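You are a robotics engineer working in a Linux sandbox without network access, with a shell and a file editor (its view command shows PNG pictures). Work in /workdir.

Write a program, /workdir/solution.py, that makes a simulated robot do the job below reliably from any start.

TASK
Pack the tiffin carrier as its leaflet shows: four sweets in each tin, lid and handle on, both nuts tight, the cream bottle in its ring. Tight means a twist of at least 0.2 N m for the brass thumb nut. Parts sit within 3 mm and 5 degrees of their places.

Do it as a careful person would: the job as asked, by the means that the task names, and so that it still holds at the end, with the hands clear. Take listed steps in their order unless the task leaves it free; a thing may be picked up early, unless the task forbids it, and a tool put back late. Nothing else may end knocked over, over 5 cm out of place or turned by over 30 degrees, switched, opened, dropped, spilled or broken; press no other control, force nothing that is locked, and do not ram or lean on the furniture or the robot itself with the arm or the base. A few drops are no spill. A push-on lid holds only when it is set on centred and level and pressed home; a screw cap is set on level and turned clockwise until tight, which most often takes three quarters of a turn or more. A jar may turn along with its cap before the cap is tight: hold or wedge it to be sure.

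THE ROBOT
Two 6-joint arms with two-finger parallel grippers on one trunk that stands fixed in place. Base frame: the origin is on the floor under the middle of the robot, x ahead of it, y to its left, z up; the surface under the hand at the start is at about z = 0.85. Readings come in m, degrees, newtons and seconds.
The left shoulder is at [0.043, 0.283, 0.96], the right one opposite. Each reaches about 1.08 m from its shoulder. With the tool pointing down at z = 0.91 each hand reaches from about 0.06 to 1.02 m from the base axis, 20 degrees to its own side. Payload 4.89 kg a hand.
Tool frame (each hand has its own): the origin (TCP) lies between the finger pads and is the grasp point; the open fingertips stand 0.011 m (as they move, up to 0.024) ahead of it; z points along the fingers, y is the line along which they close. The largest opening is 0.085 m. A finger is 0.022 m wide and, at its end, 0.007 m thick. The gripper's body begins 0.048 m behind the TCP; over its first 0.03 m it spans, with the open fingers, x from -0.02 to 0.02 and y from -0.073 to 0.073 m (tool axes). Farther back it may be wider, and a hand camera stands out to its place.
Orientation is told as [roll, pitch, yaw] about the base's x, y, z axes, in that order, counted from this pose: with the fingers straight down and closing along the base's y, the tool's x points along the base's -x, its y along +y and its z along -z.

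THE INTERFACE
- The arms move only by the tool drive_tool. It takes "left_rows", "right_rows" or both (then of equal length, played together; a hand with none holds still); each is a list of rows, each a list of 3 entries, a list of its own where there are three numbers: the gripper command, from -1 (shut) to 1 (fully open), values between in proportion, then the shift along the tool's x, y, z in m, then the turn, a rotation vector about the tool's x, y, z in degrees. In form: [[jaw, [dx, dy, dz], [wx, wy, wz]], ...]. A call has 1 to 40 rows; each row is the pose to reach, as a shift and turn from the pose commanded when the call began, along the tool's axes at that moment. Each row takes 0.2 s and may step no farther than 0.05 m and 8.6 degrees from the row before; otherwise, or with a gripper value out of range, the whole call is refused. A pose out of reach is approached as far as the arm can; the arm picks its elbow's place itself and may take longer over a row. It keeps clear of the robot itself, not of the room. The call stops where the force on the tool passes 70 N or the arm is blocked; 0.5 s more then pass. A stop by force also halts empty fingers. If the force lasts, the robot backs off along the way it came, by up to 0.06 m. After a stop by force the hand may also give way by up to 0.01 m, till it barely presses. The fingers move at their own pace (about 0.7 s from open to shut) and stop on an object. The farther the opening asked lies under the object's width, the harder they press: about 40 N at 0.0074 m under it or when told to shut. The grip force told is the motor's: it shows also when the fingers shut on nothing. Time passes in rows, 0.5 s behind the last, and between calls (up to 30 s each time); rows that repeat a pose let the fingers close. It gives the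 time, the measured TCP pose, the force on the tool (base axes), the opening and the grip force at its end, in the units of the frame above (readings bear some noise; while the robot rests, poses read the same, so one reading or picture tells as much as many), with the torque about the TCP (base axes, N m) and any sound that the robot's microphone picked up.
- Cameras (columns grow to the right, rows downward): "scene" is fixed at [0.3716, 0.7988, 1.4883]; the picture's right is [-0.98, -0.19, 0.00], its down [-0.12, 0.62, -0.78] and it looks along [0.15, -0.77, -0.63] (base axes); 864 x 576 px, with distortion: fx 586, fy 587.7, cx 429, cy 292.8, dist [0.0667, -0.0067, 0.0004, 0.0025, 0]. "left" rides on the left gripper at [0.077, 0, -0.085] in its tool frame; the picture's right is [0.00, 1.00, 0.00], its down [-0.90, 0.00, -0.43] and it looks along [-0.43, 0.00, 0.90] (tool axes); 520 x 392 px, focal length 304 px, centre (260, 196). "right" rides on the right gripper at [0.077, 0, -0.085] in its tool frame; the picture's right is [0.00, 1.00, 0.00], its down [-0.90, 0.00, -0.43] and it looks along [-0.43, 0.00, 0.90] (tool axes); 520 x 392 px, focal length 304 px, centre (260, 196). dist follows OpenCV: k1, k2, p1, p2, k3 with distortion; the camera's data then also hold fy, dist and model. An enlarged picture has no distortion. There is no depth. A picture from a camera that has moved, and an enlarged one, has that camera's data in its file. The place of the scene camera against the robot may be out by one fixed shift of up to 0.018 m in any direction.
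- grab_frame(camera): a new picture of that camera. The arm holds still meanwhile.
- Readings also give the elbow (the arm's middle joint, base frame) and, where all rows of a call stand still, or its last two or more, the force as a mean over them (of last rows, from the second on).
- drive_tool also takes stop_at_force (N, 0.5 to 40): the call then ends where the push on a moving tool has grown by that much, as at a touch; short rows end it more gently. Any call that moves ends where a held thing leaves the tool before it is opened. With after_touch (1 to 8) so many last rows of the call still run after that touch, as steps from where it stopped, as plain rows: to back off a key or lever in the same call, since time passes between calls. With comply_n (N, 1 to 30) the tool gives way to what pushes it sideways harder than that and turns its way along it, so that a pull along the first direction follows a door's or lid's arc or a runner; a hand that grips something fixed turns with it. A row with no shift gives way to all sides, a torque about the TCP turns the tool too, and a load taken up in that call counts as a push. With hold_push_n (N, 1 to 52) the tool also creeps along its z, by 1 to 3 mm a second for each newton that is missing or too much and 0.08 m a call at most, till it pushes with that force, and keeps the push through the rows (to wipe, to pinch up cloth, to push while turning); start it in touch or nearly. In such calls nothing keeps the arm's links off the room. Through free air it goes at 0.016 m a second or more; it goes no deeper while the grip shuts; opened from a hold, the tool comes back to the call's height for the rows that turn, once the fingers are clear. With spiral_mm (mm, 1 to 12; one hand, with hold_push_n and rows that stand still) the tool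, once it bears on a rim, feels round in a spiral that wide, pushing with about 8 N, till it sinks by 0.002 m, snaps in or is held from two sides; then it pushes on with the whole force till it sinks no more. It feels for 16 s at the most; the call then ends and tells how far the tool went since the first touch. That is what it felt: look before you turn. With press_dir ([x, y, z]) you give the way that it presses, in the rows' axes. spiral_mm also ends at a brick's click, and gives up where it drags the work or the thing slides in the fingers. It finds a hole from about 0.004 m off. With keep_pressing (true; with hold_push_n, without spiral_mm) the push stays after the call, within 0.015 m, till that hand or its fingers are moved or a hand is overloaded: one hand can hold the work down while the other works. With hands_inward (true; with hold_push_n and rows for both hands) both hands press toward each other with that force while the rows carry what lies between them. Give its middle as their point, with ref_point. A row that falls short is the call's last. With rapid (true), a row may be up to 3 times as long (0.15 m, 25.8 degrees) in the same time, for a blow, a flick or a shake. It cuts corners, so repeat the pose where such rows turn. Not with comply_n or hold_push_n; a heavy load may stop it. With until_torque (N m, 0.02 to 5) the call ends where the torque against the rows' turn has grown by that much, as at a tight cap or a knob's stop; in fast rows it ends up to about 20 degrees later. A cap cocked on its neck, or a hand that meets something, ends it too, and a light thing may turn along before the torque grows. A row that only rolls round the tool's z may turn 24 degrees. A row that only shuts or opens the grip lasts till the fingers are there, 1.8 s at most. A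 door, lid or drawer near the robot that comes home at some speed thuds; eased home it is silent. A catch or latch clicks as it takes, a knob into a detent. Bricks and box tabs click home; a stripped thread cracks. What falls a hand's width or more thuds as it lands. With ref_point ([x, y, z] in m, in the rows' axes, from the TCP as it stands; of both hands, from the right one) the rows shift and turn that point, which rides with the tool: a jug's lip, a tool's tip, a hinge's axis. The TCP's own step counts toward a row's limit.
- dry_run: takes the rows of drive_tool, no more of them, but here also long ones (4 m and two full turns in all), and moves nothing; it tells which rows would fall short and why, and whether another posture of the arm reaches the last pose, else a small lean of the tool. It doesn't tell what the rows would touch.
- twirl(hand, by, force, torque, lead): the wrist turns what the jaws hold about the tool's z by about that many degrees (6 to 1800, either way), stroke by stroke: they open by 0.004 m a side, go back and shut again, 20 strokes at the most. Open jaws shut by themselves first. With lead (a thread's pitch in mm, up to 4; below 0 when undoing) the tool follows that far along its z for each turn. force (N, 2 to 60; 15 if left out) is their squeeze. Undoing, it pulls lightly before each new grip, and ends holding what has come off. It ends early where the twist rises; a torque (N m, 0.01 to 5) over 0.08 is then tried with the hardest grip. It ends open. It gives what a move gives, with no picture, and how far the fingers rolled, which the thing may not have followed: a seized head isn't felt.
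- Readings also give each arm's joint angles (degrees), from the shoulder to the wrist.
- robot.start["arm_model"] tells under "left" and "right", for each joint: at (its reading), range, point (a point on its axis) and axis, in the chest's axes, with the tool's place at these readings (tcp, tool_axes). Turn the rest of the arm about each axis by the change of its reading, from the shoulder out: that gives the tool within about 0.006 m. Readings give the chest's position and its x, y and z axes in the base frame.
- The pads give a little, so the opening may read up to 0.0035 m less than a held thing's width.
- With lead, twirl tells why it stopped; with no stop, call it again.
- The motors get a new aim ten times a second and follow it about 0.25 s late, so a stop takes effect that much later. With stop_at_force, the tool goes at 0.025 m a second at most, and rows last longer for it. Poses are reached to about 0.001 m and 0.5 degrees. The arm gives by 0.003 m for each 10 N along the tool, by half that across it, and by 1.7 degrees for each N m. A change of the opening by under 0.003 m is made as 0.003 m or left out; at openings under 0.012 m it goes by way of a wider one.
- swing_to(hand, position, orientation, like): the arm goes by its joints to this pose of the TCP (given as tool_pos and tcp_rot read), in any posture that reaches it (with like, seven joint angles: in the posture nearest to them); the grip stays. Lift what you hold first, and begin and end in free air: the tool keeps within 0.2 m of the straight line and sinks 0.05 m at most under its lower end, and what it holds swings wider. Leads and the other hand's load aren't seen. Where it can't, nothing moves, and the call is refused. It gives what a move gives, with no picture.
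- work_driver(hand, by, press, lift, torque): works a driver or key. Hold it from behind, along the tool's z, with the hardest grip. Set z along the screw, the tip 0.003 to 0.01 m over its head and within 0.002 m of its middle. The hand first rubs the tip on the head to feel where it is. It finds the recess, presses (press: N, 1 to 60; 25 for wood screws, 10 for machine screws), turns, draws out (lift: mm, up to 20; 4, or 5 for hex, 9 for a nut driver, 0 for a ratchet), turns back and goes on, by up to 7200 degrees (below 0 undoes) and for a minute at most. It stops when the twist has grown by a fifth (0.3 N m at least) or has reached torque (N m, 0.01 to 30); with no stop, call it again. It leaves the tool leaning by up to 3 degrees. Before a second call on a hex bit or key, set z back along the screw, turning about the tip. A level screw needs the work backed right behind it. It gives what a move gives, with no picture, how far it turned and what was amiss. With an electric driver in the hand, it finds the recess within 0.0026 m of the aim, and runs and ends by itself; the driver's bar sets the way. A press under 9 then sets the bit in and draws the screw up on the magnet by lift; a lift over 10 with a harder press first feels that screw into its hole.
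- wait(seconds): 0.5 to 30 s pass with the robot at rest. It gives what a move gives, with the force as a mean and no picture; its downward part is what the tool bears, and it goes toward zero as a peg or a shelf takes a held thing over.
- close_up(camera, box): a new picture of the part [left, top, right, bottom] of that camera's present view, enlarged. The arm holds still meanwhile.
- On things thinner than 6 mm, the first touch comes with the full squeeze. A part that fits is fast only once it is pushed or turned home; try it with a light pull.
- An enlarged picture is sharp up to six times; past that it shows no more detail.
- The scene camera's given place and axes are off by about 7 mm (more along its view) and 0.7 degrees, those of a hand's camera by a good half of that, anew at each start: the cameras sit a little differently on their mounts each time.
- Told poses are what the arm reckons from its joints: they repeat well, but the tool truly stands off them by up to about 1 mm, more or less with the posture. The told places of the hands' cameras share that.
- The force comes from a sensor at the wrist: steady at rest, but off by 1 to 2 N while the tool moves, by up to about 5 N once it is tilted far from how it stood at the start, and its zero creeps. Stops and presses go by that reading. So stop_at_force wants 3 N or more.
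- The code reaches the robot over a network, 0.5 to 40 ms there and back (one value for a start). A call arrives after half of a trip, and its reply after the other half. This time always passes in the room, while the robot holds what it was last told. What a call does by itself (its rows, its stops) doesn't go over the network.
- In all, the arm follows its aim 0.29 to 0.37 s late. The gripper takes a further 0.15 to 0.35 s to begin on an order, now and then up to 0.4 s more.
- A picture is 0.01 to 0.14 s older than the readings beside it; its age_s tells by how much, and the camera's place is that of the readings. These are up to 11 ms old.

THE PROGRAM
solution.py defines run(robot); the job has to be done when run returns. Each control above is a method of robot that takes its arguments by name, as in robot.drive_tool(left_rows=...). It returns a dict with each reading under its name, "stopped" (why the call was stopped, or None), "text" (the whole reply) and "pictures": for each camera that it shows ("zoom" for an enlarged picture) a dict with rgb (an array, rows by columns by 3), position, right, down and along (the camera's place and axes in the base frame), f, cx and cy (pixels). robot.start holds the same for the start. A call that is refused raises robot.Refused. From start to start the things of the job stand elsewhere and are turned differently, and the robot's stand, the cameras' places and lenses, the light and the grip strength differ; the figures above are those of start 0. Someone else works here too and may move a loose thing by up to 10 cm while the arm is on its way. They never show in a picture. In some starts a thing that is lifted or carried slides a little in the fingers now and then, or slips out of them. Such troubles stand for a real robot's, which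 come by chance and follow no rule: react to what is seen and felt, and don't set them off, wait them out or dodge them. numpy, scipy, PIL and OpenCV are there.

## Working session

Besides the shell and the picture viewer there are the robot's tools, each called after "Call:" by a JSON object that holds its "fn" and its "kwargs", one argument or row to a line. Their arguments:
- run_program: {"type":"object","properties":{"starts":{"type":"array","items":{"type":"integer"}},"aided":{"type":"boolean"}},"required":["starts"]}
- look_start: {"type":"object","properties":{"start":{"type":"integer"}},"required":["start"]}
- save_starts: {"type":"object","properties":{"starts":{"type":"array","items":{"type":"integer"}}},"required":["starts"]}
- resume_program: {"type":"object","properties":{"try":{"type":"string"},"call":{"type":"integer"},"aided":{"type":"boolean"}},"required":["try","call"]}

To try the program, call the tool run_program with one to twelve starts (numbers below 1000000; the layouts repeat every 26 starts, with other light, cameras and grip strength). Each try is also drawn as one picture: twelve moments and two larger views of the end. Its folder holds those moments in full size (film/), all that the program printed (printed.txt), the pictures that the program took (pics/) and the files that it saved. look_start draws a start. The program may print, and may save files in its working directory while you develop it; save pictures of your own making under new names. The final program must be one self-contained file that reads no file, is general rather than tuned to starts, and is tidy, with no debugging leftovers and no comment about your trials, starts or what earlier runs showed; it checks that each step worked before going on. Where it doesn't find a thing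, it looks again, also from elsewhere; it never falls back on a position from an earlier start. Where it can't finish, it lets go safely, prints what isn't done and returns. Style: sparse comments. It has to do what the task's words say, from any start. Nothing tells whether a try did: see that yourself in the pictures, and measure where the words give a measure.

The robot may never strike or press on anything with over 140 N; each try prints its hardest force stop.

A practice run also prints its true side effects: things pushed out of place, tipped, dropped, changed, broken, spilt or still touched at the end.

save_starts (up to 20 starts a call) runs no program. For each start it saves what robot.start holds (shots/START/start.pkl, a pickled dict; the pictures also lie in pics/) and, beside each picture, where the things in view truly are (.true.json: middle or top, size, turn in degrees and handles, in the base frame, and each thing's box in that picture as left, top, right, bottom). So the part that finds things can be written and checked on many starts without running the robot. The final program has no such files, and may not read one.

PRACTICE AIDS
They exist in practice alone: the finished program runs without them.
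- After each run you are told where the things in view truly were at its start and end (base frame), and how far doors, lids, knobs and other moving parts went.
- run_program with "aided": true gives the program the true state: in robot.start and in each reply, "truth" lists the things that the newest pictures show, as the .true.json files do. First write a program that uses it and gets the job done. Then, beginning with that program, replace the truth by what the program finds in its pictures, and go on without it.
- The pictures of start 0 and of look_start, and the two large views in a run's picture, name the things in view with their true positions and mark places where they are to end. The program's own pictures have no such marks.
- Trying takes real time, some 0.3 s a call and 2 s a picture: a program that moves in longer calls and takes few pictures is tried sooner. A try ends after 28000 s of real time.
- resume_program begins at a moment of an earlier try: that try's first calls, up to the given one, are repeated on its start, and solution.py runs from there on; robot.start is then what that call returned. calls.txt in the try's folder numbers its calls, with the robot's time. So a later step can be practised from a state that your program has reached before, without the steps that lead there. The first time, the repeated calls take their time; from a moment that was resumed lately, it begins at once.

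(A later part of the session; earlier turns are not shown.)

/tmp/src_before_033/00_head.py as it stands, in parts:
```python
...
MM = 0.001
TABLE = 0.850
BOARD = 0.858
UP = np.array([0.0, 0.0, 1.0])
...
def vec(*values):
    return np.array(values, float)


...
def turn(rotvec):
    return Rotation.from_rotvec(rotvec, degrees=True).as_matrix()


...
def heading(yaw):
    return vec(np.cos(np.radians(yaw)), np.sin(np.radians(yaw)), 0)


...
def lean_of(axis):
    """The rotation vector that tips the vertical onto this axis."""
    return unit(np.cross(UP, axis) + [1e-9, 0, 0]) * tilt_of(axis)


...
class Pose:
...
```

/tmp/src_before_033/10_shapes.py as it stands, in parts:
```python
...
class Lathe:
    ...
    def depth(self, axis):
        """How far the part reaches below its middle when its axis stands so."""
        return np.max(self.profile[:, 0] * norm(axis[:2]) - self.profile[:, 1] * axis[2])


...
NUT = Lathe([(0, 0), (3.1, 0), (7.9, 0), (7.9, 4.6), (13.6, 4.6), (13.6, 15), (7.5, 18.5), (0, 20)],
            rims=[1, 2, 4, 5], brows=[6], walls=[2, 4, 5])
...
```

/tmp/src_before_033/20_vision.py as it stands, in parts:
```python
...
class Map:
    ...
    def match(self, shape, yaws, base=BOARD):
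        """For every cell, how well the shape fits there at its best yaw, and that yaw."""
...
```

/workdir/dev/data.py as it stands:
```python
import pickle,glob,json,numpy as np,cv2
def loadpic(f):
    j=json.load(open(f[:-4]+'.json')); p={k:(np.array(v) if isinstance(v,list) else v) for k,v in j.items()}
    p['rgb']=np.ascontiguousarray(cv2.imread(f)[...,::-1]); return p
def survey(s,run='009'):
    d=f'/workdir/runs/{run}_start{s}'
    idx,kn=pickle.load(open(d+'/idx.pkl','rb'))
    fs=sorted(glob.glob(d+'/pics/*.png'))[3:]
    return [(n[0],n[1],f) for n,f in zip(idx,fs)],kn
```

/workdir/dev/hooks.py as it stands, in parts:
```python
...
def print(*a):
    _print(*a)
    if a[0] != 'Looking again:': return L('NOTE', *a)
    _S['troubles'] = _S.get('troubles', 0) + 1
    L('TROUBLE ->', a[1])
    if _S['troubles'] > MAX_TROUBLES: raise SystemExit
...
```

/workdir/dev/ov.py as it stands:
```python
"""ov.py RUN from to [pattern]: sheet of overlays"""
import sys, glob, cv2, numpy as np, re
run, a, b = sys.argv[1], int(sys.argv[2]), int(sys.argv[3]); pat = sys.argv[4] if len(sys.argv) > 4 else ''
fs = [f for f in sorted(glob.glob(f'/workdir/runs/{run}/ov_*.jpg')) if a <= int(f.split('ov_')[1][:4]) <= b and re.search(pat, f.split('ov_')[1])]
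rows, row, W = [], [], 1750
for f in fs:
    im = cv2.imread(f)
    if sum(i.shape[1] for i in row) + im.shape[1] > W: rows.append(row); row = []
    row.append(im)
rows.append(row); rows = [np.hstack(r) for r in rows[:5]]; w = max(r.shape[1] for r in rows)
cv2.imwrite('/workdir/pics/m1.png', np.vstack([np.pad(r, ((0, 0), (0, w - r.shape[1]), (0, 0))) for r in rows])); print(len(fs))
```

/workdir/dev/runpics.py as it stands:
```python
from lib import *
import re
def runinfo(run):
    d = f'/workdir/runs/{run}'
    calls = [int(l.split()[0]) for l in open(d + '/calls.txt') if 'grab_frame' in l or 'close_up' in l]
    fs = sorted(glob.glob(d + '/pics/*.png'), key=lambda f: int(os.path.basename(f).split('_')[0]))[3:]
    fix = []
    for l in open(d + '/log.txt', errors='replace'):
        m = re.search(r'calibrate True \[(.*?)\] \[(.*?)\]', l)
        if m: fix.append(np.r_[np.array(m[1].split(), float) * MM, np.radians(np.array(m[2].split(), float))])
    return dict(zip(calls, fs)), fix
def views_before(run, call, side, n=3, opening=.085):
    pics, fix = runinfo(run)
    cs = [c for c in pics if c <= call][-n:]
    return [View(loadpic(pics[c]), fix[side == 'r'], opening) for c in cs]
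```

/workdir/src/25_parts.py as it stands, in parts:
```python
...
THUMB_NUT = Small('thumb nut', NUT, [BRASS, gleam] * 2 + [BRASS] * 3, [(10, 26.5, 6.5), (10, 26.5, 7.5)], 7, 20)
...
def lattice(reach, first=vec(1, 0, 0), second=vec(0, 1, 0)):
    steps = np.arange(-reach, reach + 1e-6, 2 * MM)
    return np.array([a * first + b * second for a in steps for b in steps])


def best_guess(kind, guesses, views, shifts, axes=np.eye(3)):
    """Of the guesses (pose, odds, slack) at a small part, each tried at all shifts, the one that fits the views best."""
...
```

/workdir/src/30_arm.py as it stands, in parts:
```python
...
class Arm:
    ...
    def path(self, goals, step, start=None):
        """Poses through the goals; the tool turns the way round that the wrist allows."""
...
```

View /workdir/pics/m1.png

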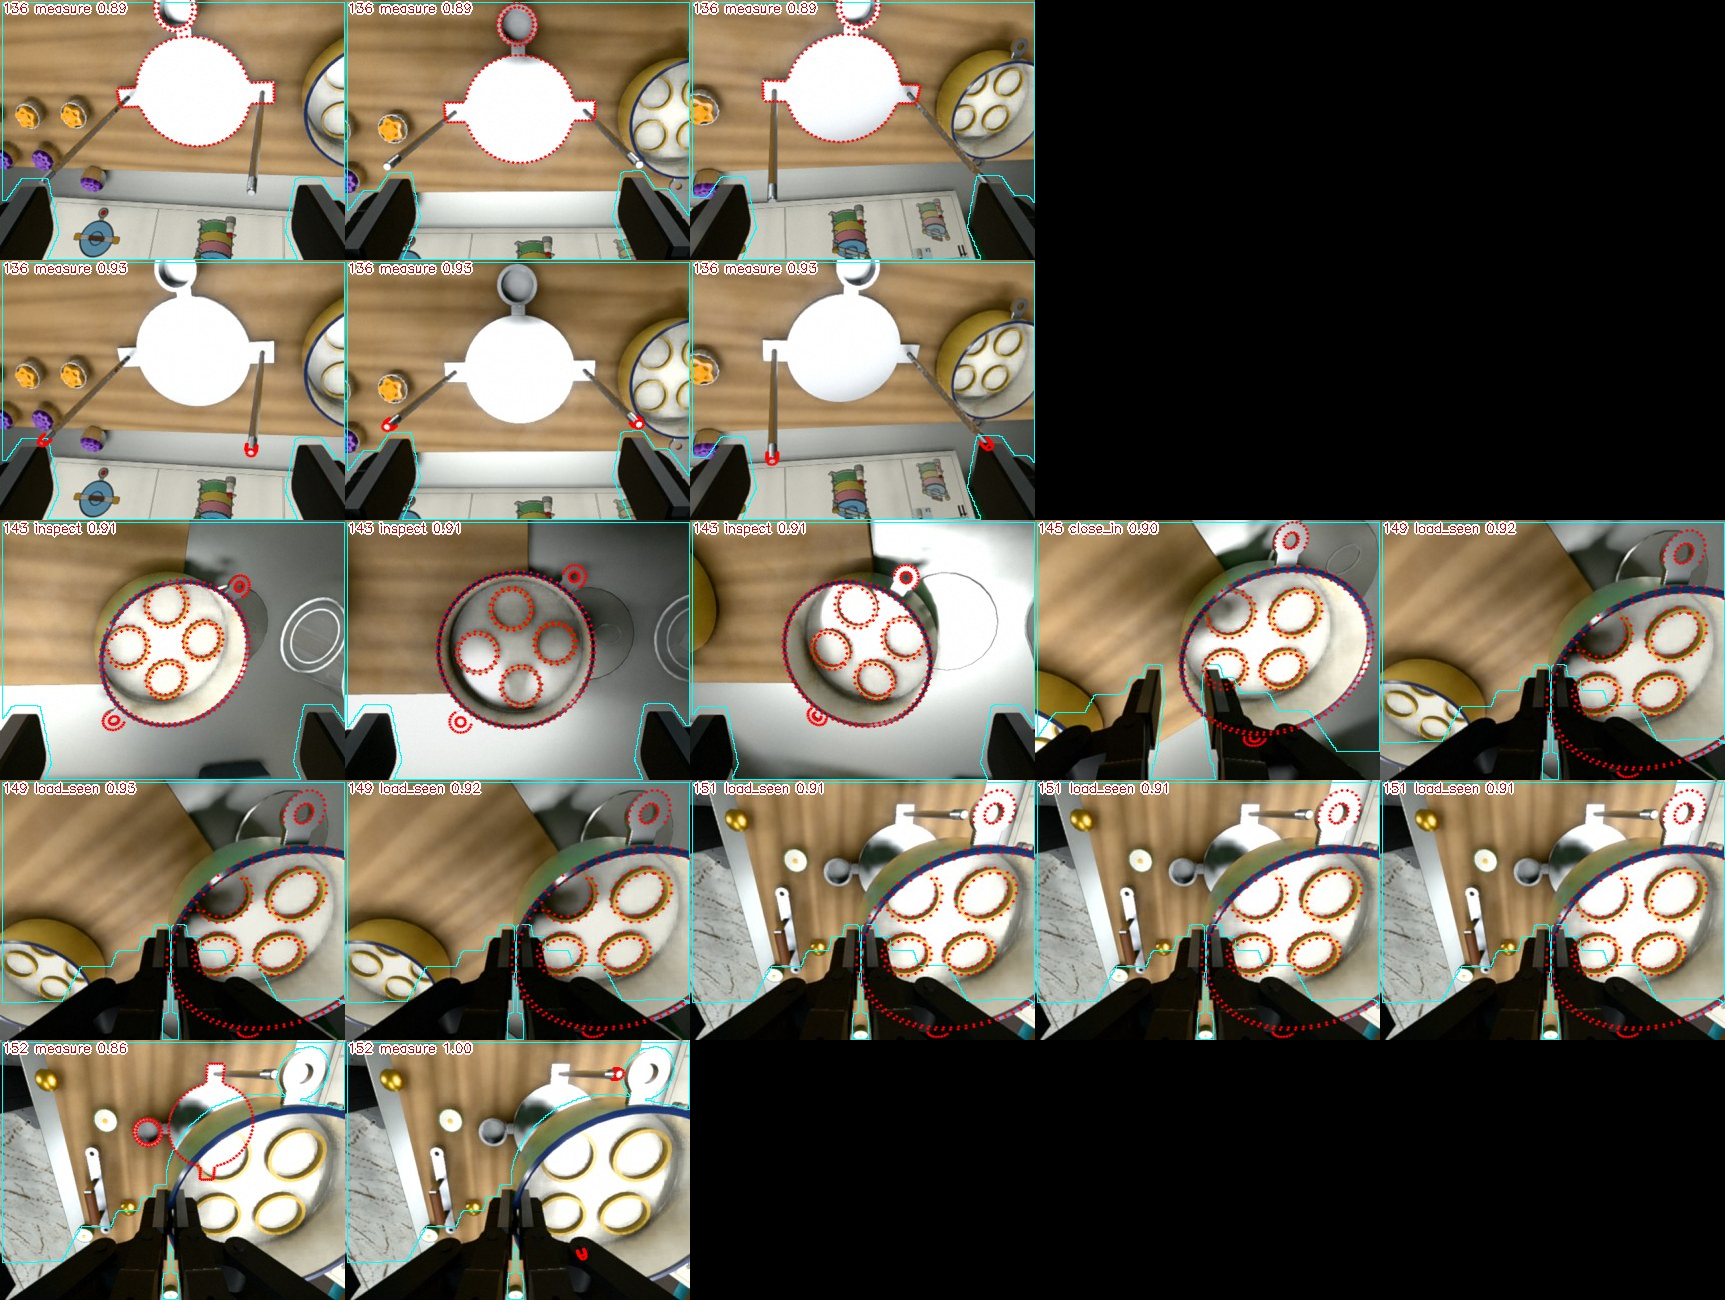

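```bash
cd /workdir; python3 dev/grips.py 035 | grep -v "slip False" | cut -c1-200; for s in 163 170 178 167; do echo == $s; grep -B7 "TROUBLE.*\(slipped\|left the tool\)" runs/035_start$s/log.txt | grep -v "trouble in\|fit " | cut -c1-150; done; for s in 163 167 170 171 172 176 178; do echo -n "$s: "; grep " twirl " runs/035_start$s/log.txt | tail -n +5 | awk '{printf "%s:%d%s ", $5, $7, ($0 ~ /asked/ ? "M" : "?")}'; echo; done
```

```text
coconut pudding 39
  ask 30.3 4 width [30.4 30.4 30.6 30.8 30.8] sq [0.4 0.4 0.6 1.3 1.5] slips 0 flick 1
  ask 30.6 9 width [29.5 29.8 30.8 31.1 31.3] sq [0.  0.  0.4 1.6 1.7] slips 1 flick 2
  ask 30.9 26 width [30.  30.8 31.3 31.6 31.7] sq [0.  0.  0.6 1.  2. ] slips 2 flick 8
      035_start163 170 right t0 l0 (30.9, 31.2, 0.1) flick 1 slip 1 []
      035_start163 448 right t0 l0 (30.6, 30.8, 0.1) flick 0 slip 1 []
      035_start170 168 right t0 l0 (30.9, 31.7, 0.0) flick 1 slip 1 []
golden yolk sweet 31
  ask 30.9 31 width [31.9 32.  32.5 32.9 32.9] sq [1.  1.4 2.8 4.3 5. ] slips 0 flick 7
flower dumpling 35
  ask 30.9 35 width [29.5 29.9 31.3 31.6 31.7] sq [0.  0.1 0.9 1.7 2.3] slips 0 flick 4
== 163
[172 163]  guess close_in coconut pudding (577.6 -171.5 867.7 t0.1 y-0.0) moved [ 0.4  0.1 -0.1] score 0.74 
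[174 166] touch right False left [ 0.1  0.1 -0.1] F [0.2 0.  0. ] T [0.01 0.02 0.02] cpu 0.0
[175 168] drive_tool stopped: stopped in row 5 (right hand): the held thing left the tool; the commanded pose is now the measured one | 
[176 170] grip right asked 30.9 width 31.2 squeeze 0.1 cpu 0.0
[177 170]  guess load_seen coconut pudding (577.9 -171.9 867.5 t0.1 y0.0) moved [ 0.2 -0.6 -0.7] score 0.70 
[179 172]  guess load_seen coconut pudding (577.4 -171.7 919.5 t0.1 y-0.0) moved [ 0.1 -0.  -8.8] score -0.00 
[179 172] TROUBLE -> the coconut pudding has slipped
--
[448 389] seek right coconut pudding (640.0 -47.2 882.6 t0.1 y0.0) hold [640. -47. 905.] yaw -50 lean [0. 0. 0.] cpu 5.0
[450 396]  guess close_in coconut pudding (641.8 -47.0 882.6 t0.1 y0.0) moved [1.8 0.2 0. ] score 0.49 
[452 399] touch right False left [-0.3  0.3 -0.2] F [ 0.   0.6 -0.1] T [-0.08  0.   -0.01] cpu 0.0
[453 401] grip right asked 30.6 width 30.8 squeeze 0.1 cpu 0.0
[454 401]  guess load_seen coconut pudding (641.6 -47.2 880.5 t0.1 y0.0) moved [-0.3 -0.1 -2.3] score 0.45 
[456 403]  guess load_seen coconut pudding (641.3 -47.2 948.5 t0.1 y-0.0) moved [-0.  -0.2  5.2] score 0.01 
[456 403] TROUBLE -> the coconut pudding has slipped
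== 170
[170 161]  guess close_in coconut pudding (601.4 -182.6 867.6 t0.1 y0.0) moved [ 0.2  0.1 -0.1] score 0.72 
[172 165] touch right False left [0.  0.8 0.3] F [ 0.1 -0.6  0.4] T [0.09 0.01 0.02] cpu 0.0
[173 167] drive_tool stopped: stopped in row 5 (right hand): the held thing left the tool; the commanded pose is now the measured one | 
[174 168] grip right asked 30.9 width 31.7 squeeze 0.0 cpu 0.0
[175 168]  guess load_seen coconut pudding (601.4 -182.2 867.3 t0.1 y0.5) moved [ 0.2 -0.1  0.2] score 0.69 
[177 170]  guess load_seen coconut pudding (601.0 -182.0 926.9 t0.1 y0.5) moved [0. 0. 0.] score 0.00 
[177 170] TROUBLE -> the coconut pudding has slipped
== 178
[755 974] seek right thumb nut (491.4 -46.6 868.5 t0.0 y-0.0) hold [491. -47. 885.] yaw 30 lean [0. 0. 0.] cpu 2.2
[757 978]  guess close_in thumb nut (491.8 -46.1 868.5 t0.0 y-0.0) moved [0.4 0.5 0. ] score 0.33 
[759 981] touch right False left [-0.2  0.3  0.1] F [0.6 1.2 0.3] T [-0.18  0.1   0.02] cpu 0.0
[760 983] grip right asked 19.5 width 24.9 squeeze 20.9 cpu 0.0
[761 983]  guess load_seen thumb nut (491.5 -45.8 867.1 t0.1 y-0.0) moved [ 0.   0.  -1.3] score 0.17 
[763 985]  guess load_seen thumb nut (491.7 -45.7 933.4 t0.1 y-0.0) moved [ 0.1 -0.1  4.7] score 0.13 
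[763 985] TROUBLE -> the thumb nut has slipped
== 167
[563 667]  identify inspect flower dumpling (813.4 -57.7 870.5 t0.0 y0.0) score 0.54 
[563 667] seek right flower dumpling (813.4 -57.7 870.5 t0.0 y0.0) hold [813. -58. 889.] yaw 90 lean [0. 0. 0.] cpu 4.8
[565 675]  guess close_in flower dumpling (814.3 -57.9 870.4 t0.0 y0.0) moved [ 0.9 -0.2 -0.1] score 0.64 
[567 679] touch right False left [ 0.3 -0.3 -0.7] F [ 0.2 -0.9 -0.5] T [0.15 0.02 0.02] cpu 0.0
[568 680] grip right asked 30.9 width 31.2 squeeze 0.9 cpu 0.0
[569 680]  guess load_seen flower dumpling (814.4 -57.7 870.4 t0.5 y0.0) moved [-0.1  0.1  0. ] score 0.49 
[570 682] drive_tool stopped: stopped in row 5 (right hand): the held thing left the tool; the commanded pose is now the measured one | 
[570 682] TROUBLE -> the right arm did not arrive (stopped in row 5 (right hand): the held thing left the tool; the commanded pose is now the measured
163: 0.1:433M 0.1:402M 0.3:0M 0.3:86M 0.3:8M 0.3:16M 
167: 0.1:436M 0.1:398M 0.3:16M 0.3:120? 0.25:0M 0.3:20M 0.3:1M 
170: 0.1:481M 0.1:390M 0.3:0M 0.3:78M 0.3:16M 0.3:8M 
171: 0.1:452M 0.1:386M 0.3:0M 0.3:46M 0.3:0M 0.3:17M 
172: 0.1:508M 0.3:120? 0.25:120? 0.22:120? 0.3:25M 0.3:120? 0.25:7M 0.3:53M 
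176: 0.1:434M 0.1:389M 0.3:16M 0.3:76M 0.3:0M 0.3:8M 
178: 0.1:464M 0.1:412M 0.3:120? 0.25:0M 0.3:120? 0.25:8M 0.3:120? 0.25:21M 0.3:48M 
```

```bash
cd /workdir; grep " twirl " runs/035_start172/log.txt | head -7 | cut -c1-90; python3 dev/lg.py 035_start163 300 570 | cut -c1-260 | head -30; python3 dev/ov.py 035_start178 753 775; cp pics/m1.png pics/m2.png; python3 dev/ov.py 035_start163 425 460
```

```text
[755 979] twirl 1700 0.1 rolled 850.0 strokes 6 the grip shut on nothing []
[806 1092] twirl 1700 0.1 rolled 1020.0 strokes 7 None []
[807 1144] twirl 680.0 0.1 rolled 680.0 strokes 5 None []
[827 1239] twirl 900 0.1 rolled 900.0 strokes 7 None []
[848 1322] twirl 900 0.1 rolled 508.0 strokes 6 the twist at the wrist rose to the torque 
[869 1363] twirl 120 0.3 rolled 120.0 strokes 2 None []
[870 1379] twirl 120 0.25 rolled 120.0 strokes 2 None []
 c1.4/2
306/273s coconu: icoc.57 r(567,-298 t0)
   314 TROUBLE -> the coconut pudding is no longer there
   405 survey coc 55 54 52 | gol 49 47/27 47 46 | flo 56 50 49 44 | thu 53 52 | cre 62 | yel 100 | pin 100 | lid 100 | han 100
405/307s coconu: icoc.58 r(500,-228 t0) .75 .68 .36 .41 T4. c1.5/2 c3.3/4
436/376s coconu: icoc.45 icoc.45 r(640,-47 t0) .45 .01
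   456 TROUBLE -> the coconut pudding has slipped
     .00 ASIDE
   550 survey coc 54 51 | gol 48 44 43/27 42 26/88 | flo 53 52 52 44 | thu 56 47 | cre 61 | yel 100 | pin 100 | lid 100 | han 100
     c1.5/1 c3.4/4 c2.1/4 c3.5/2
555/473s coconu: icoc.45 icoc.47 r(640,-47 t0)
5
17
```

View /workdir/pics/m2.png

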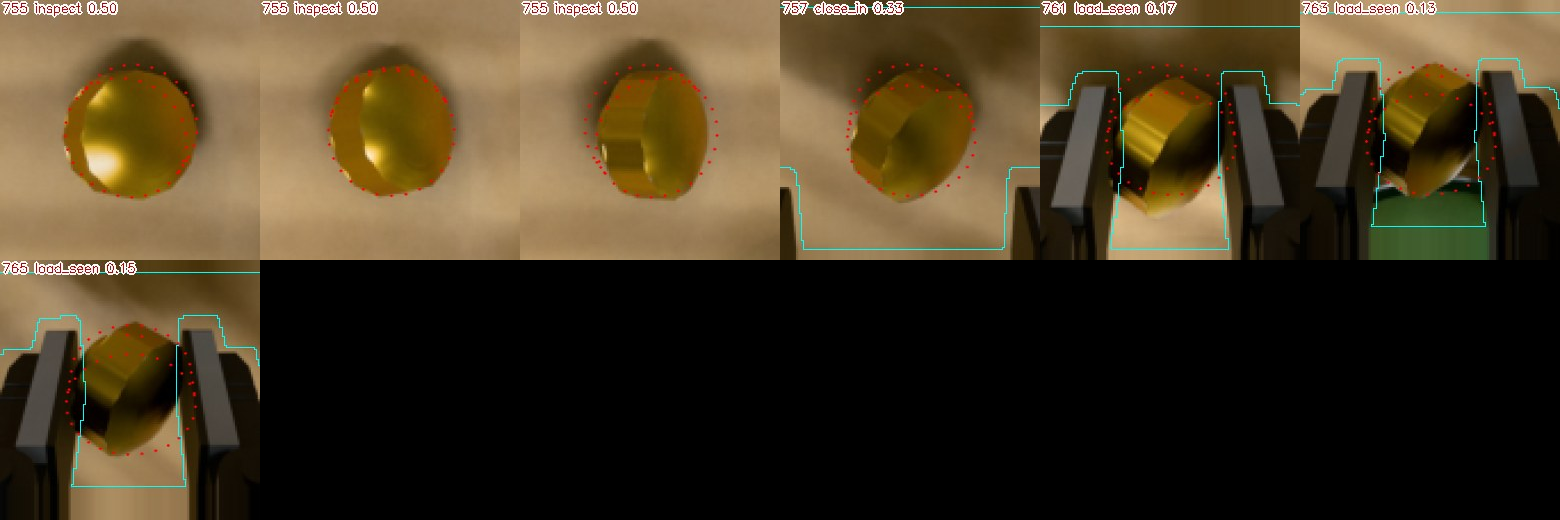

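View /workdir/pics/m1.png

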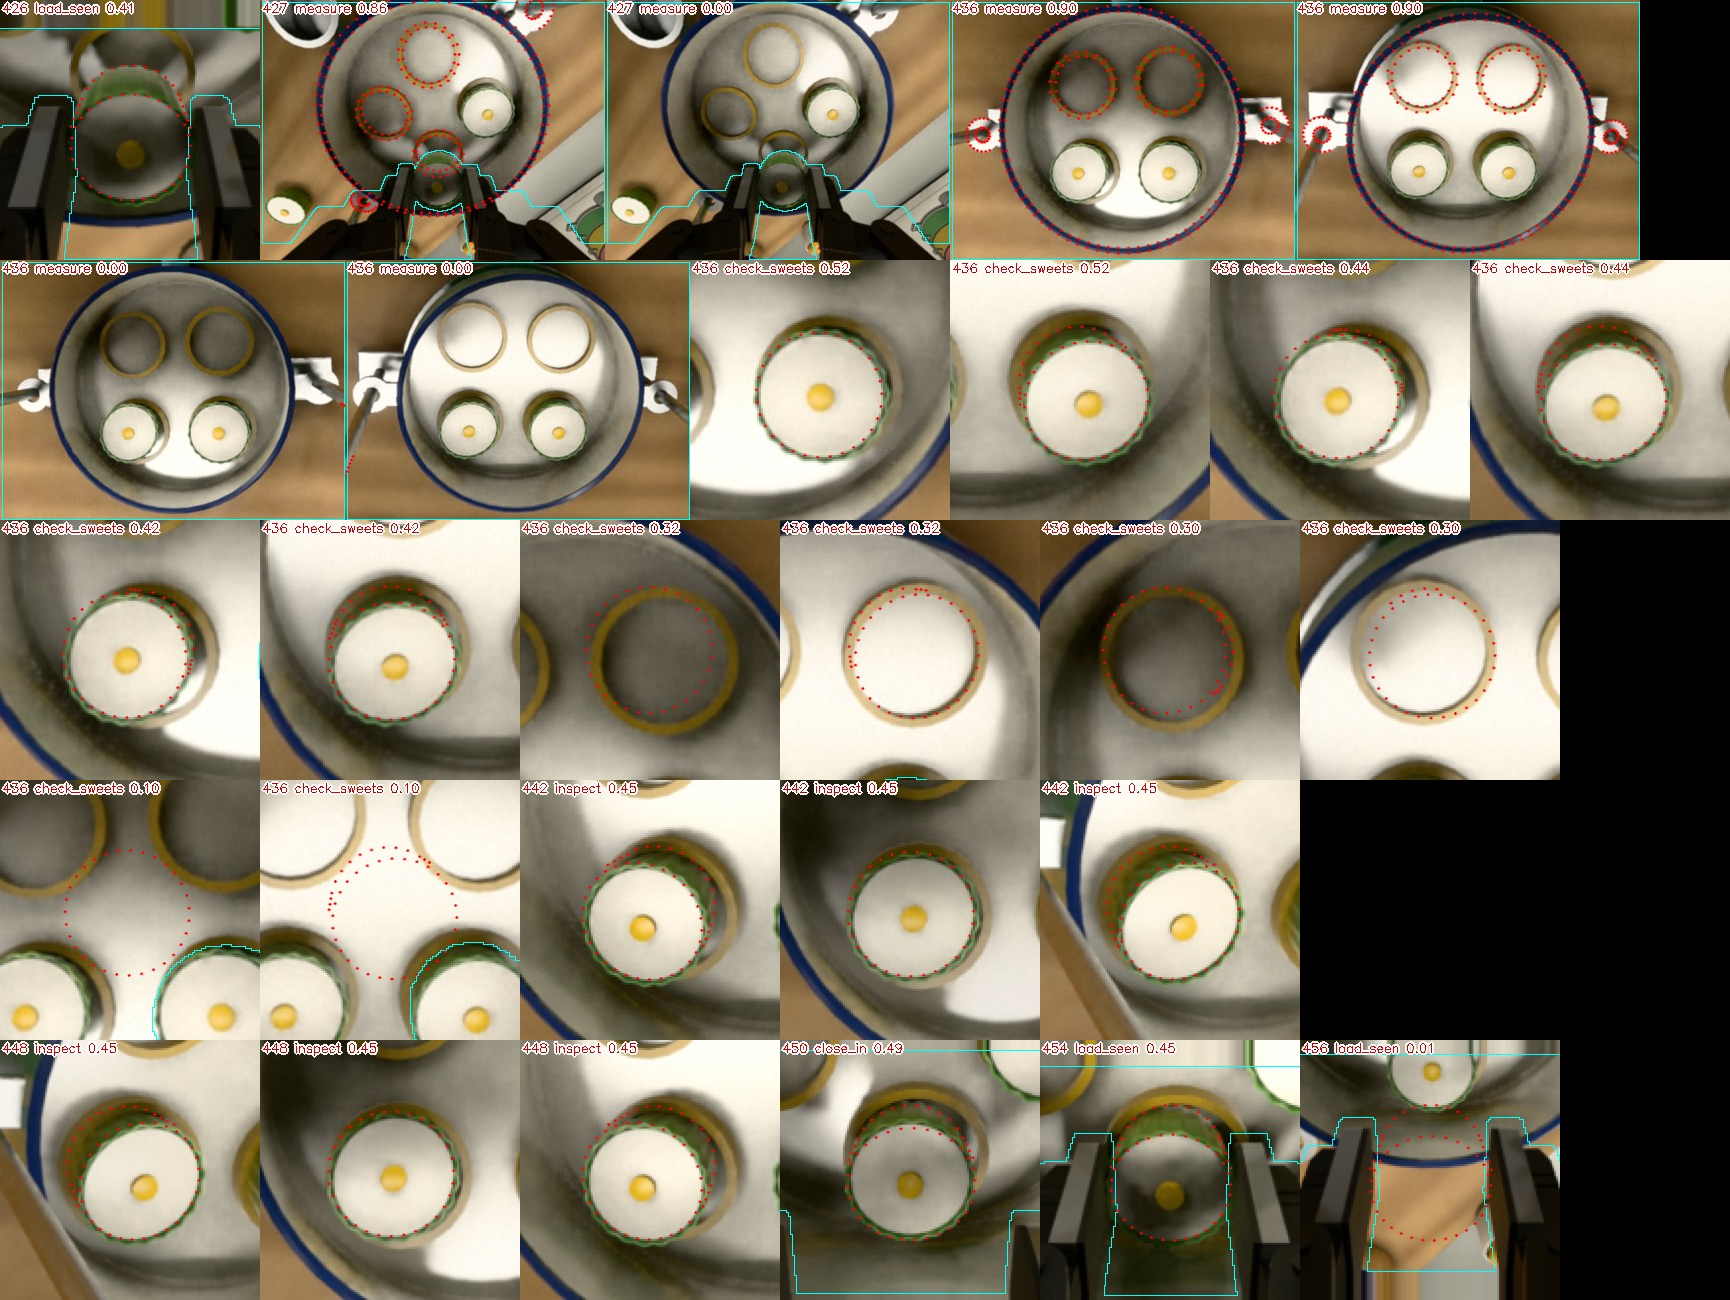

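```bash
cd /workdir; python3 - <<'EOF'
import glob,re,numpy as np,collections
off=collections.defaultdict(list); err=collections.defaultdict(list)
for f in sorted(glob.glob('runs/03[45]*/log.txt')):
    last={}
    for l in open(f,errors='replace'):
        m=re.match(r'\[(\d+) \d+\]\s+guess check_sweets (\w+) .*?\((\S+) (\S+) (\S+) t(\S+) .*moved \[(.*?)\] score (\S+)(?: err \[(.*?)\] tilt (\d+))?',l)
        if m:
            d=np.array(m[7].split(),float); k=m[2]
            if k not in last or last[k][0]!=m[1]: last[k]=(m[1],[])
            last[k][1].append((np.hypot(*d[:2]),d[2],float(m[6]),m[9],m[10],d))
    for k,(c,v) in last.items():
        for e in v:
            off[k].append(e[:3]+tuple(e[5][:2]))
            if e[3]: err[k].append(np.r_[np.array(e[3].split(),float),float(e[4])])
for k in off:
    a=np.array(off[k]); print(k,len(a),'xy pct',np.percentile(a[:,0],[10,50,75,90,100]).round(1),'dz',np.percentile(a[:,1],[0,50,100]).round(1),'tilt',np.percentile(a[:,2],[50,90,100]).round(1),'mean dxy',a[:,3:].mean(0).round(2))
    e=np.array(err[k])
    if len(e): e=e[np.abs(e[:,:3]).max(1)<8]; print('   err',len(e),e.mean(0).round(1),e.std(0).round(1),'true tilt max',e[:,3].max())
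EOF
awk '/^\[405 /{p=1} /^\[437 /{p=0} p' runs/035_start163/log.txt | grep -v "find\|identify" | cut -c1-150 | tail -16;  awk '/^\[745 /{p=1} /^\[770 /{p=0} p' runs/035_start172/log.txt | cut -c1-150
```

```text
coconut 44 xy pct [0.2 0.5 0.7 1.4 1.8] dz [-1.9 -1.   0.3] tilt [2.4 4.1 4.9] mean dxy [-0.06 -0.21]
   err 16 [ 0.3 -0.1 -0.1  0. ] [0.8 0.6 0.8 0. ] true tilt max 0.0
golden 44 xy pct [0.2 0.7 1.2 1.5 2.8] dz [-2. -1.  0.] tilt [2.2 3.1 4. ] mean dxy [-0.27 -0.45]
   err 16 [-0.  -0.1 -0.1  0. ] [0.6 0.7 0.7 0. ] true tilt max 0.0
flower 44 xy pct [0.1 0.5 0.9 1.6 2.2] dz [-1.9 -0.8  0.7] tilt [2.4 3.7 4.8] mean dxy [-0.33 -0.22]
   err 16 [-0.3 -0.3  0.1  0. ] [1.  0.7 0.9 0. ] true tilt max 0.0
[1322 1865] touch left False left [-0.1 -0.1 -0.4] F [ 0.4 -1.   0.4] T [0.12 0.05 0.04] cpu 0.0
[1323 1867] grip left asked 16.5 width 21.7 squeeze 15.7 cpu 0.0
[1324 1867]  guess load_seen cream bottle (394.0 160.3 894.2 t0.2 y-0.0) moved [-0.2  0.1 -0.4] score 0.49 
[1326 1869]  guess load_seen cream bottle (394.0 160.3 954.7 t0.2 y-0.0) moved [-0.3  0.  -0.3] score 0.56 
[1326 1869] regard_load cream bottle (-0.0 -0.1 43.7 t179.8 y120.1) w 21.7 sq 16.0 cpu 0.0
[1328 1873]  guess load_seen cream bottle (524.7 -21.2 1093.5 t0.2 y59.7) moved [-0.1 -0.6  0.4] score 0.72 
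[1328 1873] regard_load cream bottle (-0.1 -0.5 43.0 t179.8 y120.1) w 21.7 sq 15.6 cpu 0.1
[1329 1873]  fit put_bottle (618.0 -20.7 858.0 t0.0 y89.9) moved [ 0.2  0.3 -0. ] 0.0 share 0.83
[1331 1875]  guess load_seen cream bottle (525.4 -20.5 952.5 t0.2 y59.7) moved [-0.2 -0.3  1.1] score 0.60 
[1331 1875] regard_load cream bottle (-0.0 -0.2 42.3 t179.8 y120.1) w 21.7 sq 16.2 cpu 0.0
[1332 1875]  fit put_bottle (618.5 -20.5 858.0 t0.0 y89.9) moved [ 0.5  0.2 -0. ] 0.0 share 0.93
[1335 1880] touch left True left [ 0.6 -0.2  6. ] F [ 0.2 -1.3  1.3] T [0.19 0.01 0.02] cpu 0.0
[1336 1882] grip left asked 25.5 width 25.6 squeeze 0.1 cpu 0.0
[1343 1889]  guess check_bottle cream bottle (526.1 -20.6 901.9 t0.3 y89.9) moved [-0.1 -0.2 -0.1] score 0.54 
[1344 1893] NOTE The carrier is packed.
[1344 1893] END
```

```bash
cd /workdir; cat > dev/raw.sh <<'EOF'
#!/bin/bash
awk -v a=$2 -v b=$3 '{n=substr($1,2)+0} n>=a && n<=b' /workdir/runs/$1/log.txt | sed 's/ cpu .*//' | cut -c1-${4:-150}
EOF
chmod +x dev/raw.sh; dev/raw.sh 035_start163 412 436 | grep -v "identify\|share 0.00"; echo; dev/raw.sh 035_start172 748 766; echo; grep -h "guess check_sweets" runs/03[45]*/log.txt /dev/null -H | python3 -c "
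import sys,re,numpy as np
for l in sys.stdin:
    m=re.search(r'moved \[(.*?)\] score (\S+)',l); d=np.array(m[1].split(),float)
    if np.hypot(*d[:2])>2.1 and float(m[2])>0.25: print(l[5:17],l[26:].replace('guess check_sweets','').strip()[:150])
"
```

```text
[412 344] seek right coconut pudding (500.3 -227.8 867.7 t0.1 y-0.0) hold [ 500. -228.  890.] yaw 10 lean [0. 0. 0.]
[414 348]  guess close_in coconut pudding (500.9 -227.7 867.7 t0.1 y-0.0) moved [ 0.7  0.1 -0.1] score 0.68 
[416 352] touch right False left [-0.1 -0.  -0.1] F [ 0.3  0.5 -0.3] T [-0.08  0.05  0.02]
[417 355] drive_tool stopped: stopped in row 5 (right hand): the held thing left the tool; the commanded pose is now the measured one | 
[418 356] grip right asked 30.6 width 30.8 squeeze 0.0
[419 356]  guess load_seen coconut pudding (501.1 -228.3 867.3 t0.1 y0.0) moved [ 0.2 -0.7 -0.7] score 0.75 
[421 358]  guess load_seen coconut pudding (501.1 -228.4 926.3 t0.1 y0.0) moved [ 0.2 -0.6 -1.8] score 0.68 
[421 358] regard_load coconut pudding (-0.2 0.0 22.9 t179.8 y-170.0) w 30.8 sq 0.7
[423 362]  guess load_seen coconut pudding (641.7 -45.1 1058.9 t0.1 y-59.7) moved [-0.3 -0.3 -2.1] score 0.36 
[423 362] regard_load coconut pudding (-0.2 0.2 23.2 t179.8 y-170.0) w 30.8 sq 0.3
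[424 362]  fit measure (617.3 -20.8 864.5 t0.2 y90.1) moved [ 0.1 -0.1  0.3] 0.1 share 0.94
[424 362]  fit measure (615.9 -21.0 858.0 t0.0 y90.3) moved [-0.2  0.1  0. ] 0.1 share 0.90
[426 364]  guess load_seen coconut pudding (641.8 -45.6 906.3 t0.1 y-59.7) moved [-0.3 -0.3 -3.2] score 0.41 
[426 364] regard_load coconut pudding (-0.2 0.2 24.3 t179.8 y-170.0) w 30.8 sq 0.0
[427 364]  fit measure (617.4 -20.6 864.3 t0.2 y90.1) moved [ 0.1  0.2 -0.2] 0.0 share 0.86
[429 367] touch right True left [-0.4 -0.1  4. ] F [0.3 0.5 0. ] T [-0.08  0.04  0.  ]
[430 369] grip right asked 38.0 width 38.0 squeeze 0.1
[436 376]  fit measure (617.3 -20.7 864.1 t0.1 y90.2) moved [-0.1 -0.1 -0.2] 0.1 share 0.90
[436 376]  guess check_sweets coconut pudding (641.6 2.4 882.4 t1.7 y90.2) moved [-0.2 -1.5 -0.7] score 0.52 
[436 376]  guess check_sweets coconut pudding (639.8 -47.6 882.5 t3.8 y90.2) moved [-2.1 -2.5 -0.8] score 0.44 
[436 376] === STEP coconut pudding

[748 907]  guess load_seen thumb nut (674.7 -53.0 1084.7 t0.2 y-32.2) moved [ 0.1 -0.1 -8.5] score 0.43 
[748 907] regard_load thumb nut (0.5 -0.2 25.0 t179.8 y-149.9) w 26.5 sq 22.6
[749 907]  fit measure (677.6 22.4 1004.1 t0.5 y87.8) moved [ 0.2  0.2 -0. ] 0.0 share 0.66
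[749 907]  fit measure (677.6 22.4 1004.1 t0.5 y87.7) moved [ 0.  0. -0.] 0.0 share 0.66
[749 907]  fit measure (684.5 22.9 1004.2 t0.5 y88.3) moved [0.1 0.8 0. ] 0.5 share 0.30
[749 907]  fit measure (677.4 29.6 1004.1 t0.5 y88.5) moved [-3.5  1.4  0. ] 0.7 share 0.32
[749 907]  fit measure (676.9 28.2 1004.1 t0.5 y88.4) moved [ 3. -0.  0.] 0.6 share 0.25
[749 907]  fit measure (670.1 22.3 1004.1 t0.5 y88.2) moved [-0.3  0.2 -0. ] 0.4 share 0.29
[749 907]  fit measure (677.6 20.6 1004.1 t0.5 y87.7) moved [ 3.7  4.5 -0. ] 0.0 share 0.52
[749 907]  fit measure (677.7 20.4 1004.1 t0.5 y87.5) moved [-3.2  4.4 -0. ] 0.2 share 0.52
[749 907]  fit measure (677.7 21.5 858.0 t0.0 y88.0) moved [0.3 0.  0. ] 0.1 share 1.00
[751 908]  guess load_seen thumb nut (674.6 -53.0 1068.6 t0.2 y-32.1) moved [ 0.1 -0.2 -8.2] score 0.43 
[751 908] regard_load thumb nut (0.5 -0.3 24.7 t179.8 y-149.9) w 26.5 sq 22.5
[752 908]  fit put_nut (677.9 21.5 858.0 t0.0 y88.0) moved [ 0.3 -0.   0. ] 0.0 share 0.93
[754 913] touch right True left [-0.3 -0.1  6.3] F [0.6 0.1 1.1] T [-0.06  0.04  0.01]
[755 979] twirl 1700 0.1 rolled 850.0 strokes 6 the grip shut on nothing []
[756 982] grip right asked 43.0 width 42.8 squeeze 0.0
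[765 988]  fit measure (676.4 21.7 1004.7 t0.7 y87.3) moved [-1.5 -0.6  0.6] 0.6 share 0.71
[765 988]  fit measure (676.2 21.3 858.0 t0.0 y87.7) moved [-0.2  0.4  0. ] 0.1 share 0.94
[765 988]  guess check_nuts thumb nut (679.3 96.3 1030.4 t0.0 y87.7) moved [0. 0. 0.] score 0.00 
[765 988]  guess check_nuts thumb nut (673.2 -53.7 1033.5 t0.3 y87.7) moved [ 0.1 -0.1  3. ] score 0.53 
[765 988] === STEP thumb nut

034_start135 [764 799]   flower dumpling (640.2 -47.7 973.6 t1.7 y90.0) moved [-0.3 -2.1  0.3] score 0.47 err [ 0.2 -0.7  0.6] tilt 0
035_start163 [436 376]   coconut pudding (639.8 -47.6 882.5 t3.8 y90.2) moved [-2.1 -2.5 -0.8] score 0.44
035_start163 [555 473]   coconut pudding (640.2 -47.3 882.8 t3.8 y90.1) moved [-2.5 -2.3 -0.5] score 0.45
035_start163 [555 473]   coconut pudding (591.6 3.9 882.0 t3.8 y90.0) moved [-2.1 -0.1 -1.4] score 0.38
035_start163 [555 473]   coconut pudding (591.3 -42.6 882.6 t2.3 y90.1) moved [-2.5  2.5 -0.8] score 0.40
035_start167 [745 859]   flower dumpling (738.5 55.2 972.6 t0.9 y90.0) moved [-2.1  0.5 -1.3] score 0.51
035_start171 [776 858]   flower dumpling (537.6 -48.1 973.3 t2.3 y90.5) moved [-1.5 -2.1 -0.1] score 0.51
035_start172 [447 528]   golden yolk sweet (705.1 43.2 930.1 t2.6 y87.8) moved [ 2.1 -1.9  0. ] score 0.42
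035_start172 [517 607]   flower dumpling (701.3 43.1 973.7 t4.8 y88.2) moved [-1.9 -1.5 -0.5] score 0.51
035_start172 [545 640]   flower dumpling (700.8 43.2 974.1 t5.8 y88.2) moved [-2.2 -1.5 -0.2] score 0.51
```

```bash
cd /workdir/dev; export OMP_NUM_THREADS=1 OPENBLAS_NUM_THREADS=1; cat lib.py | head -30; grep -m2 close_up ../runs/035_start178/calls.txt | cut -c1-150; cat > t40.py <<'EOF'
from runpics import *
import sys
for d in sorted(glob.glob('/workdir/runs/03[345]*')):
    run = os.path.basename(d)
    if not os.path.isdir(d + '/pics'): continue
    calls = {int(l.split()[0]): l for l in open(d + '/calls.txt') if l.split() and l.split()[0].isdigit()}
    for l in open(d + '/log.txt', errors='replace'):
        m = re.match(r'\[(\d+) \d+\]\s+identify inspect thumb nut \((\S+) (\S+) (\S+) t(\S+) .*score (\S+)', l)
        if not m: continue
        c = int(m[1]); side = 'r' if 'right' in calls[c] else 'l'
        views = views_before(run, c, side)
        p = vec(float(m[2]), float(m[3]), float(m[4])) * MM
        ground = BOARD if p[2] > 0.8645 else TABLE
        out = []
        for tilt, step in ((0, 360), (24, 30), (39, 30), (48, 30), (86, 15), (180, 360)):
            axes = [turn(heading(y) * tilt) @ UP for y in range(0, 360, step)]
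            g = [(Pose([*p[:2], ground + NUT.depth(a)], turn(lean_of(a))), 1, (2, 2, .7, .5, .5, .5) if tilt == 0 else (2, 2, 1.5, 8, 8, 8)) for a in axes]
            t = best_guess(THUMB_NUT, g, views, lattice(6 * MM)); out.append('%2.0f/%-3.0f' % (t.score * 100, t.pose.tilt))
        print(run[2:], c, 'was t%s %s' % (m[5], m[6]), ' '.join(out))
EOF
python3 t40.py
```

```text
import glob, os, sys, json, pickle, time
_src = ''.join(open(f).read() for f in sorted(glob.glob('/workdir/src/*.py')))
open('/tmp/sol_mod.py', 'w').write(_src)
sys.path.insert(0, '/tmp')
from sol_mod import *
import sol_mod as S
from data import loadpic, survey
np.set_printoptions(precision=2, suppress=True, linewidth=200)
def overlay(view, items, scale=1, mask=True):
    im = cv2.resize(view.rgb, None, fx=scale, fy=scale, interpolation=cv2.INTER_CUBIC if scale > 1 else cv2.INTER_AREA)
    if mask:
        c = cv2.resize(view.clear, im.shape[1::-1], interpolation=cv2.INTER_NEAREST)
        im[cv2.morphologyEx(c, cv2.MORPH_GRADIENT, np.ones((2, 2))) > 0] = (0, 255, 255)
    for shape, pose in items:
        P, T, N, cue, shown = shape.edges(pose.local(view.camera.p))
        for u in view.project(pose(P[shown])):
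            if abs(u).max() < 3000: cv2.circle(im, tuple(np.round(((u + .5) * scale - .5) * 16).astype(int)), 16, (255, 0, 0), -1, cv2.LINE_AA, 4)
    return im
def label(im, text):
    cv2.putText(im, text, (2, 12), 0, 0.42, (255, 255, 255), 3); cv2.putText(im, text, (2, 12), 0, 0.42, (200, 0, 0), 1); return im
def sheet(ims, cols, out='/workdir/pics/m1.png'):
    ims = list(ims)
    while len(ims) % cols: ims.append(0 * ims[0])
    cv2.imwrite(out, np.vstack([np.hstack(ims[i:i + cols]) for i in range(0, len(ims), cols)])[..., ::-1])
STARTS = [26, 27, 28, 29, 30, 35, 36, 37, 42, 45, 46]
def dataset(s, tags=('sv', 'tile')):
    d = glob.glob(f'/workdir/runs/01[23]_start{s}')[0]
    log, known, fix = pickle.load(open(d + '/idx.pkl', 'rb'))
    fs = sorted(glob.glob(d + '/pics/*.png'))[3:]
    out = {t: [] for t in tags}
7 10.6 s close_up
9 13.7 s close_up
3_start130 327 was t0.1 0.66 66/0   61/11  53/38  50/48  29/83  51/179
3_start130 444 was t0.1 0.65 65/0   59/13  52/37  50/49  25/87  51/179
3_start130 489 was t85.4 0.37 31/0   27/20  30/41  29/46  36/86  30/178
3_start130 518 was t0.1 0.67 65/0   59/11  53/39  54/47  27/88  53/179
3_start135 360 was t0.1 0.59 60/0   50/15  48/37  46/48  22/87  50/178
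3_start135 409 was t0.1 0.59 49/0   46/19  40/37  39/49  23/88  46/177
3_start140 318 was t0.1 0.63 60/0   53/19  53/43  52/47  25/84  53/178
3_start140 361 was t0.1 0.63 63/0   54/16  53/38  51/44  26/84  52/179
3_start149 322 was t0.1 0.61 61/0   57/9   51/35  50/49  26/85  52/179
3_start149 368 was t44.1 0.58 51/0   54/19  60/44  60/44  29/80  44/177
3_start149 401 was t0.1 0.62 62/0   56/12  51/33  48/45  24/86  54/179
4_start130 858 was t0.1 0.66 67/0   58/14  52/38  49/50  25/85  52/179
4_start130 901 was t85.5 0.39 31/0   27/19  30/44  31/47  37/86  30/178
4_start130 930 was t0.1 0.67 65/0   58/13  53/38  53/46  30/83  53/179
4_start135 911 was t0.1 0.59 59/0   51/15  48/36  46/48  23/84  52/178
4_start135 958 was t0.1 0.59 47/0   45/15  39/36  38/50  24/85  44/173
4_start140 960 was t0.1 0.62 58/0   54/17  52/45  51/48  26/83  51/177
4_start140 1001 was t0.1 0.63 63/0   54/15  53/37  50/44  24/84  53/179
4_start149 698 was t0.1 0.61 62/0   58/8   52/36  50/49  28/84  52/179
4_start149 742 was t43.7 0.57 50/0   53/19  61/43  62/44  29/81  42/177
4_start149 773 was t0.0 0.62 60/0   51/19  51/36  49/47  25/83  51/179
4_start149 890 was t179.5 0.61 44/0   30/21  32/38  33/44  12/88  77/179
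4_start149 918 was t85.3 0.45 18/0   23/22  20/39  21/49  49/85  24/171
4_start149 946 was t0.1 0.60 59/0   54/14  52/32  50/48  25/81  51/179
5_start163 1086 was t0.1 0.63 57/0   51/14  51/38  45/49  26/84  49/178
5_start163 1135 was t0.1 0.55 55/0   51/14  45/35  43/47  25/86  46/179
5_start167 832 was t0.1 0.61 56/0   49/19  49/34  47/49  29/81  47/177
5_start167 874 was t0.1 0.62 63/0   58/10  53/34  49/49  24/86  52/179
5_start170 844 was t0.1 0.64 63/0   55/18  56/32  54/49  26/84  53/179
5_start170 887 was t0.1 0.60 60/0   55/10  46/33  47/46  28/88  50/178
5_start171 919 was t11.4 0.57 53/0   54/14  44/44  44/47  24/84  45/174
5_start171 953 was t0.1 0.61 61/0   48/20  49/35  47/46  25/82  52/179
5_start171 999 was t0.1 0.63 60/0   50/21  50/43  48/47  26/85  53/180
5_start172 738 was t0.1 0.64 60/0   55/13  51/29  48/45  29/84  50/179
5_start172 782 was t0.1 0.65 65/0   59/12  55/35  52/43  26/83  54/179
5_start176 728 was t0.1 0.57 57/0   53/9   44/34  45/47  29/81  47/179
5_start176 777 was t0.1 0.62 59/0   54/13  50/35  50/47  24/86  51/179
5_start178 679 was t0.0 0.59 59/0   56/11  49/34  45/46  28/80  49/179
5_start178 724 was t0.1 0.55 54/0   47/21  56/41  56/42  22/85  43/178
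5_start178 755 was t0.0 0.50 46/0   53/18  68/43  69/43  27/87  39/175
5_start178 879 was t85.5 0.41 20/0   22/26  23/37  20/49  44/85  23/179
5_start178 909 was t0.1 0.61 56/0   51/14  47/40  46/48  25/82  48/179
```

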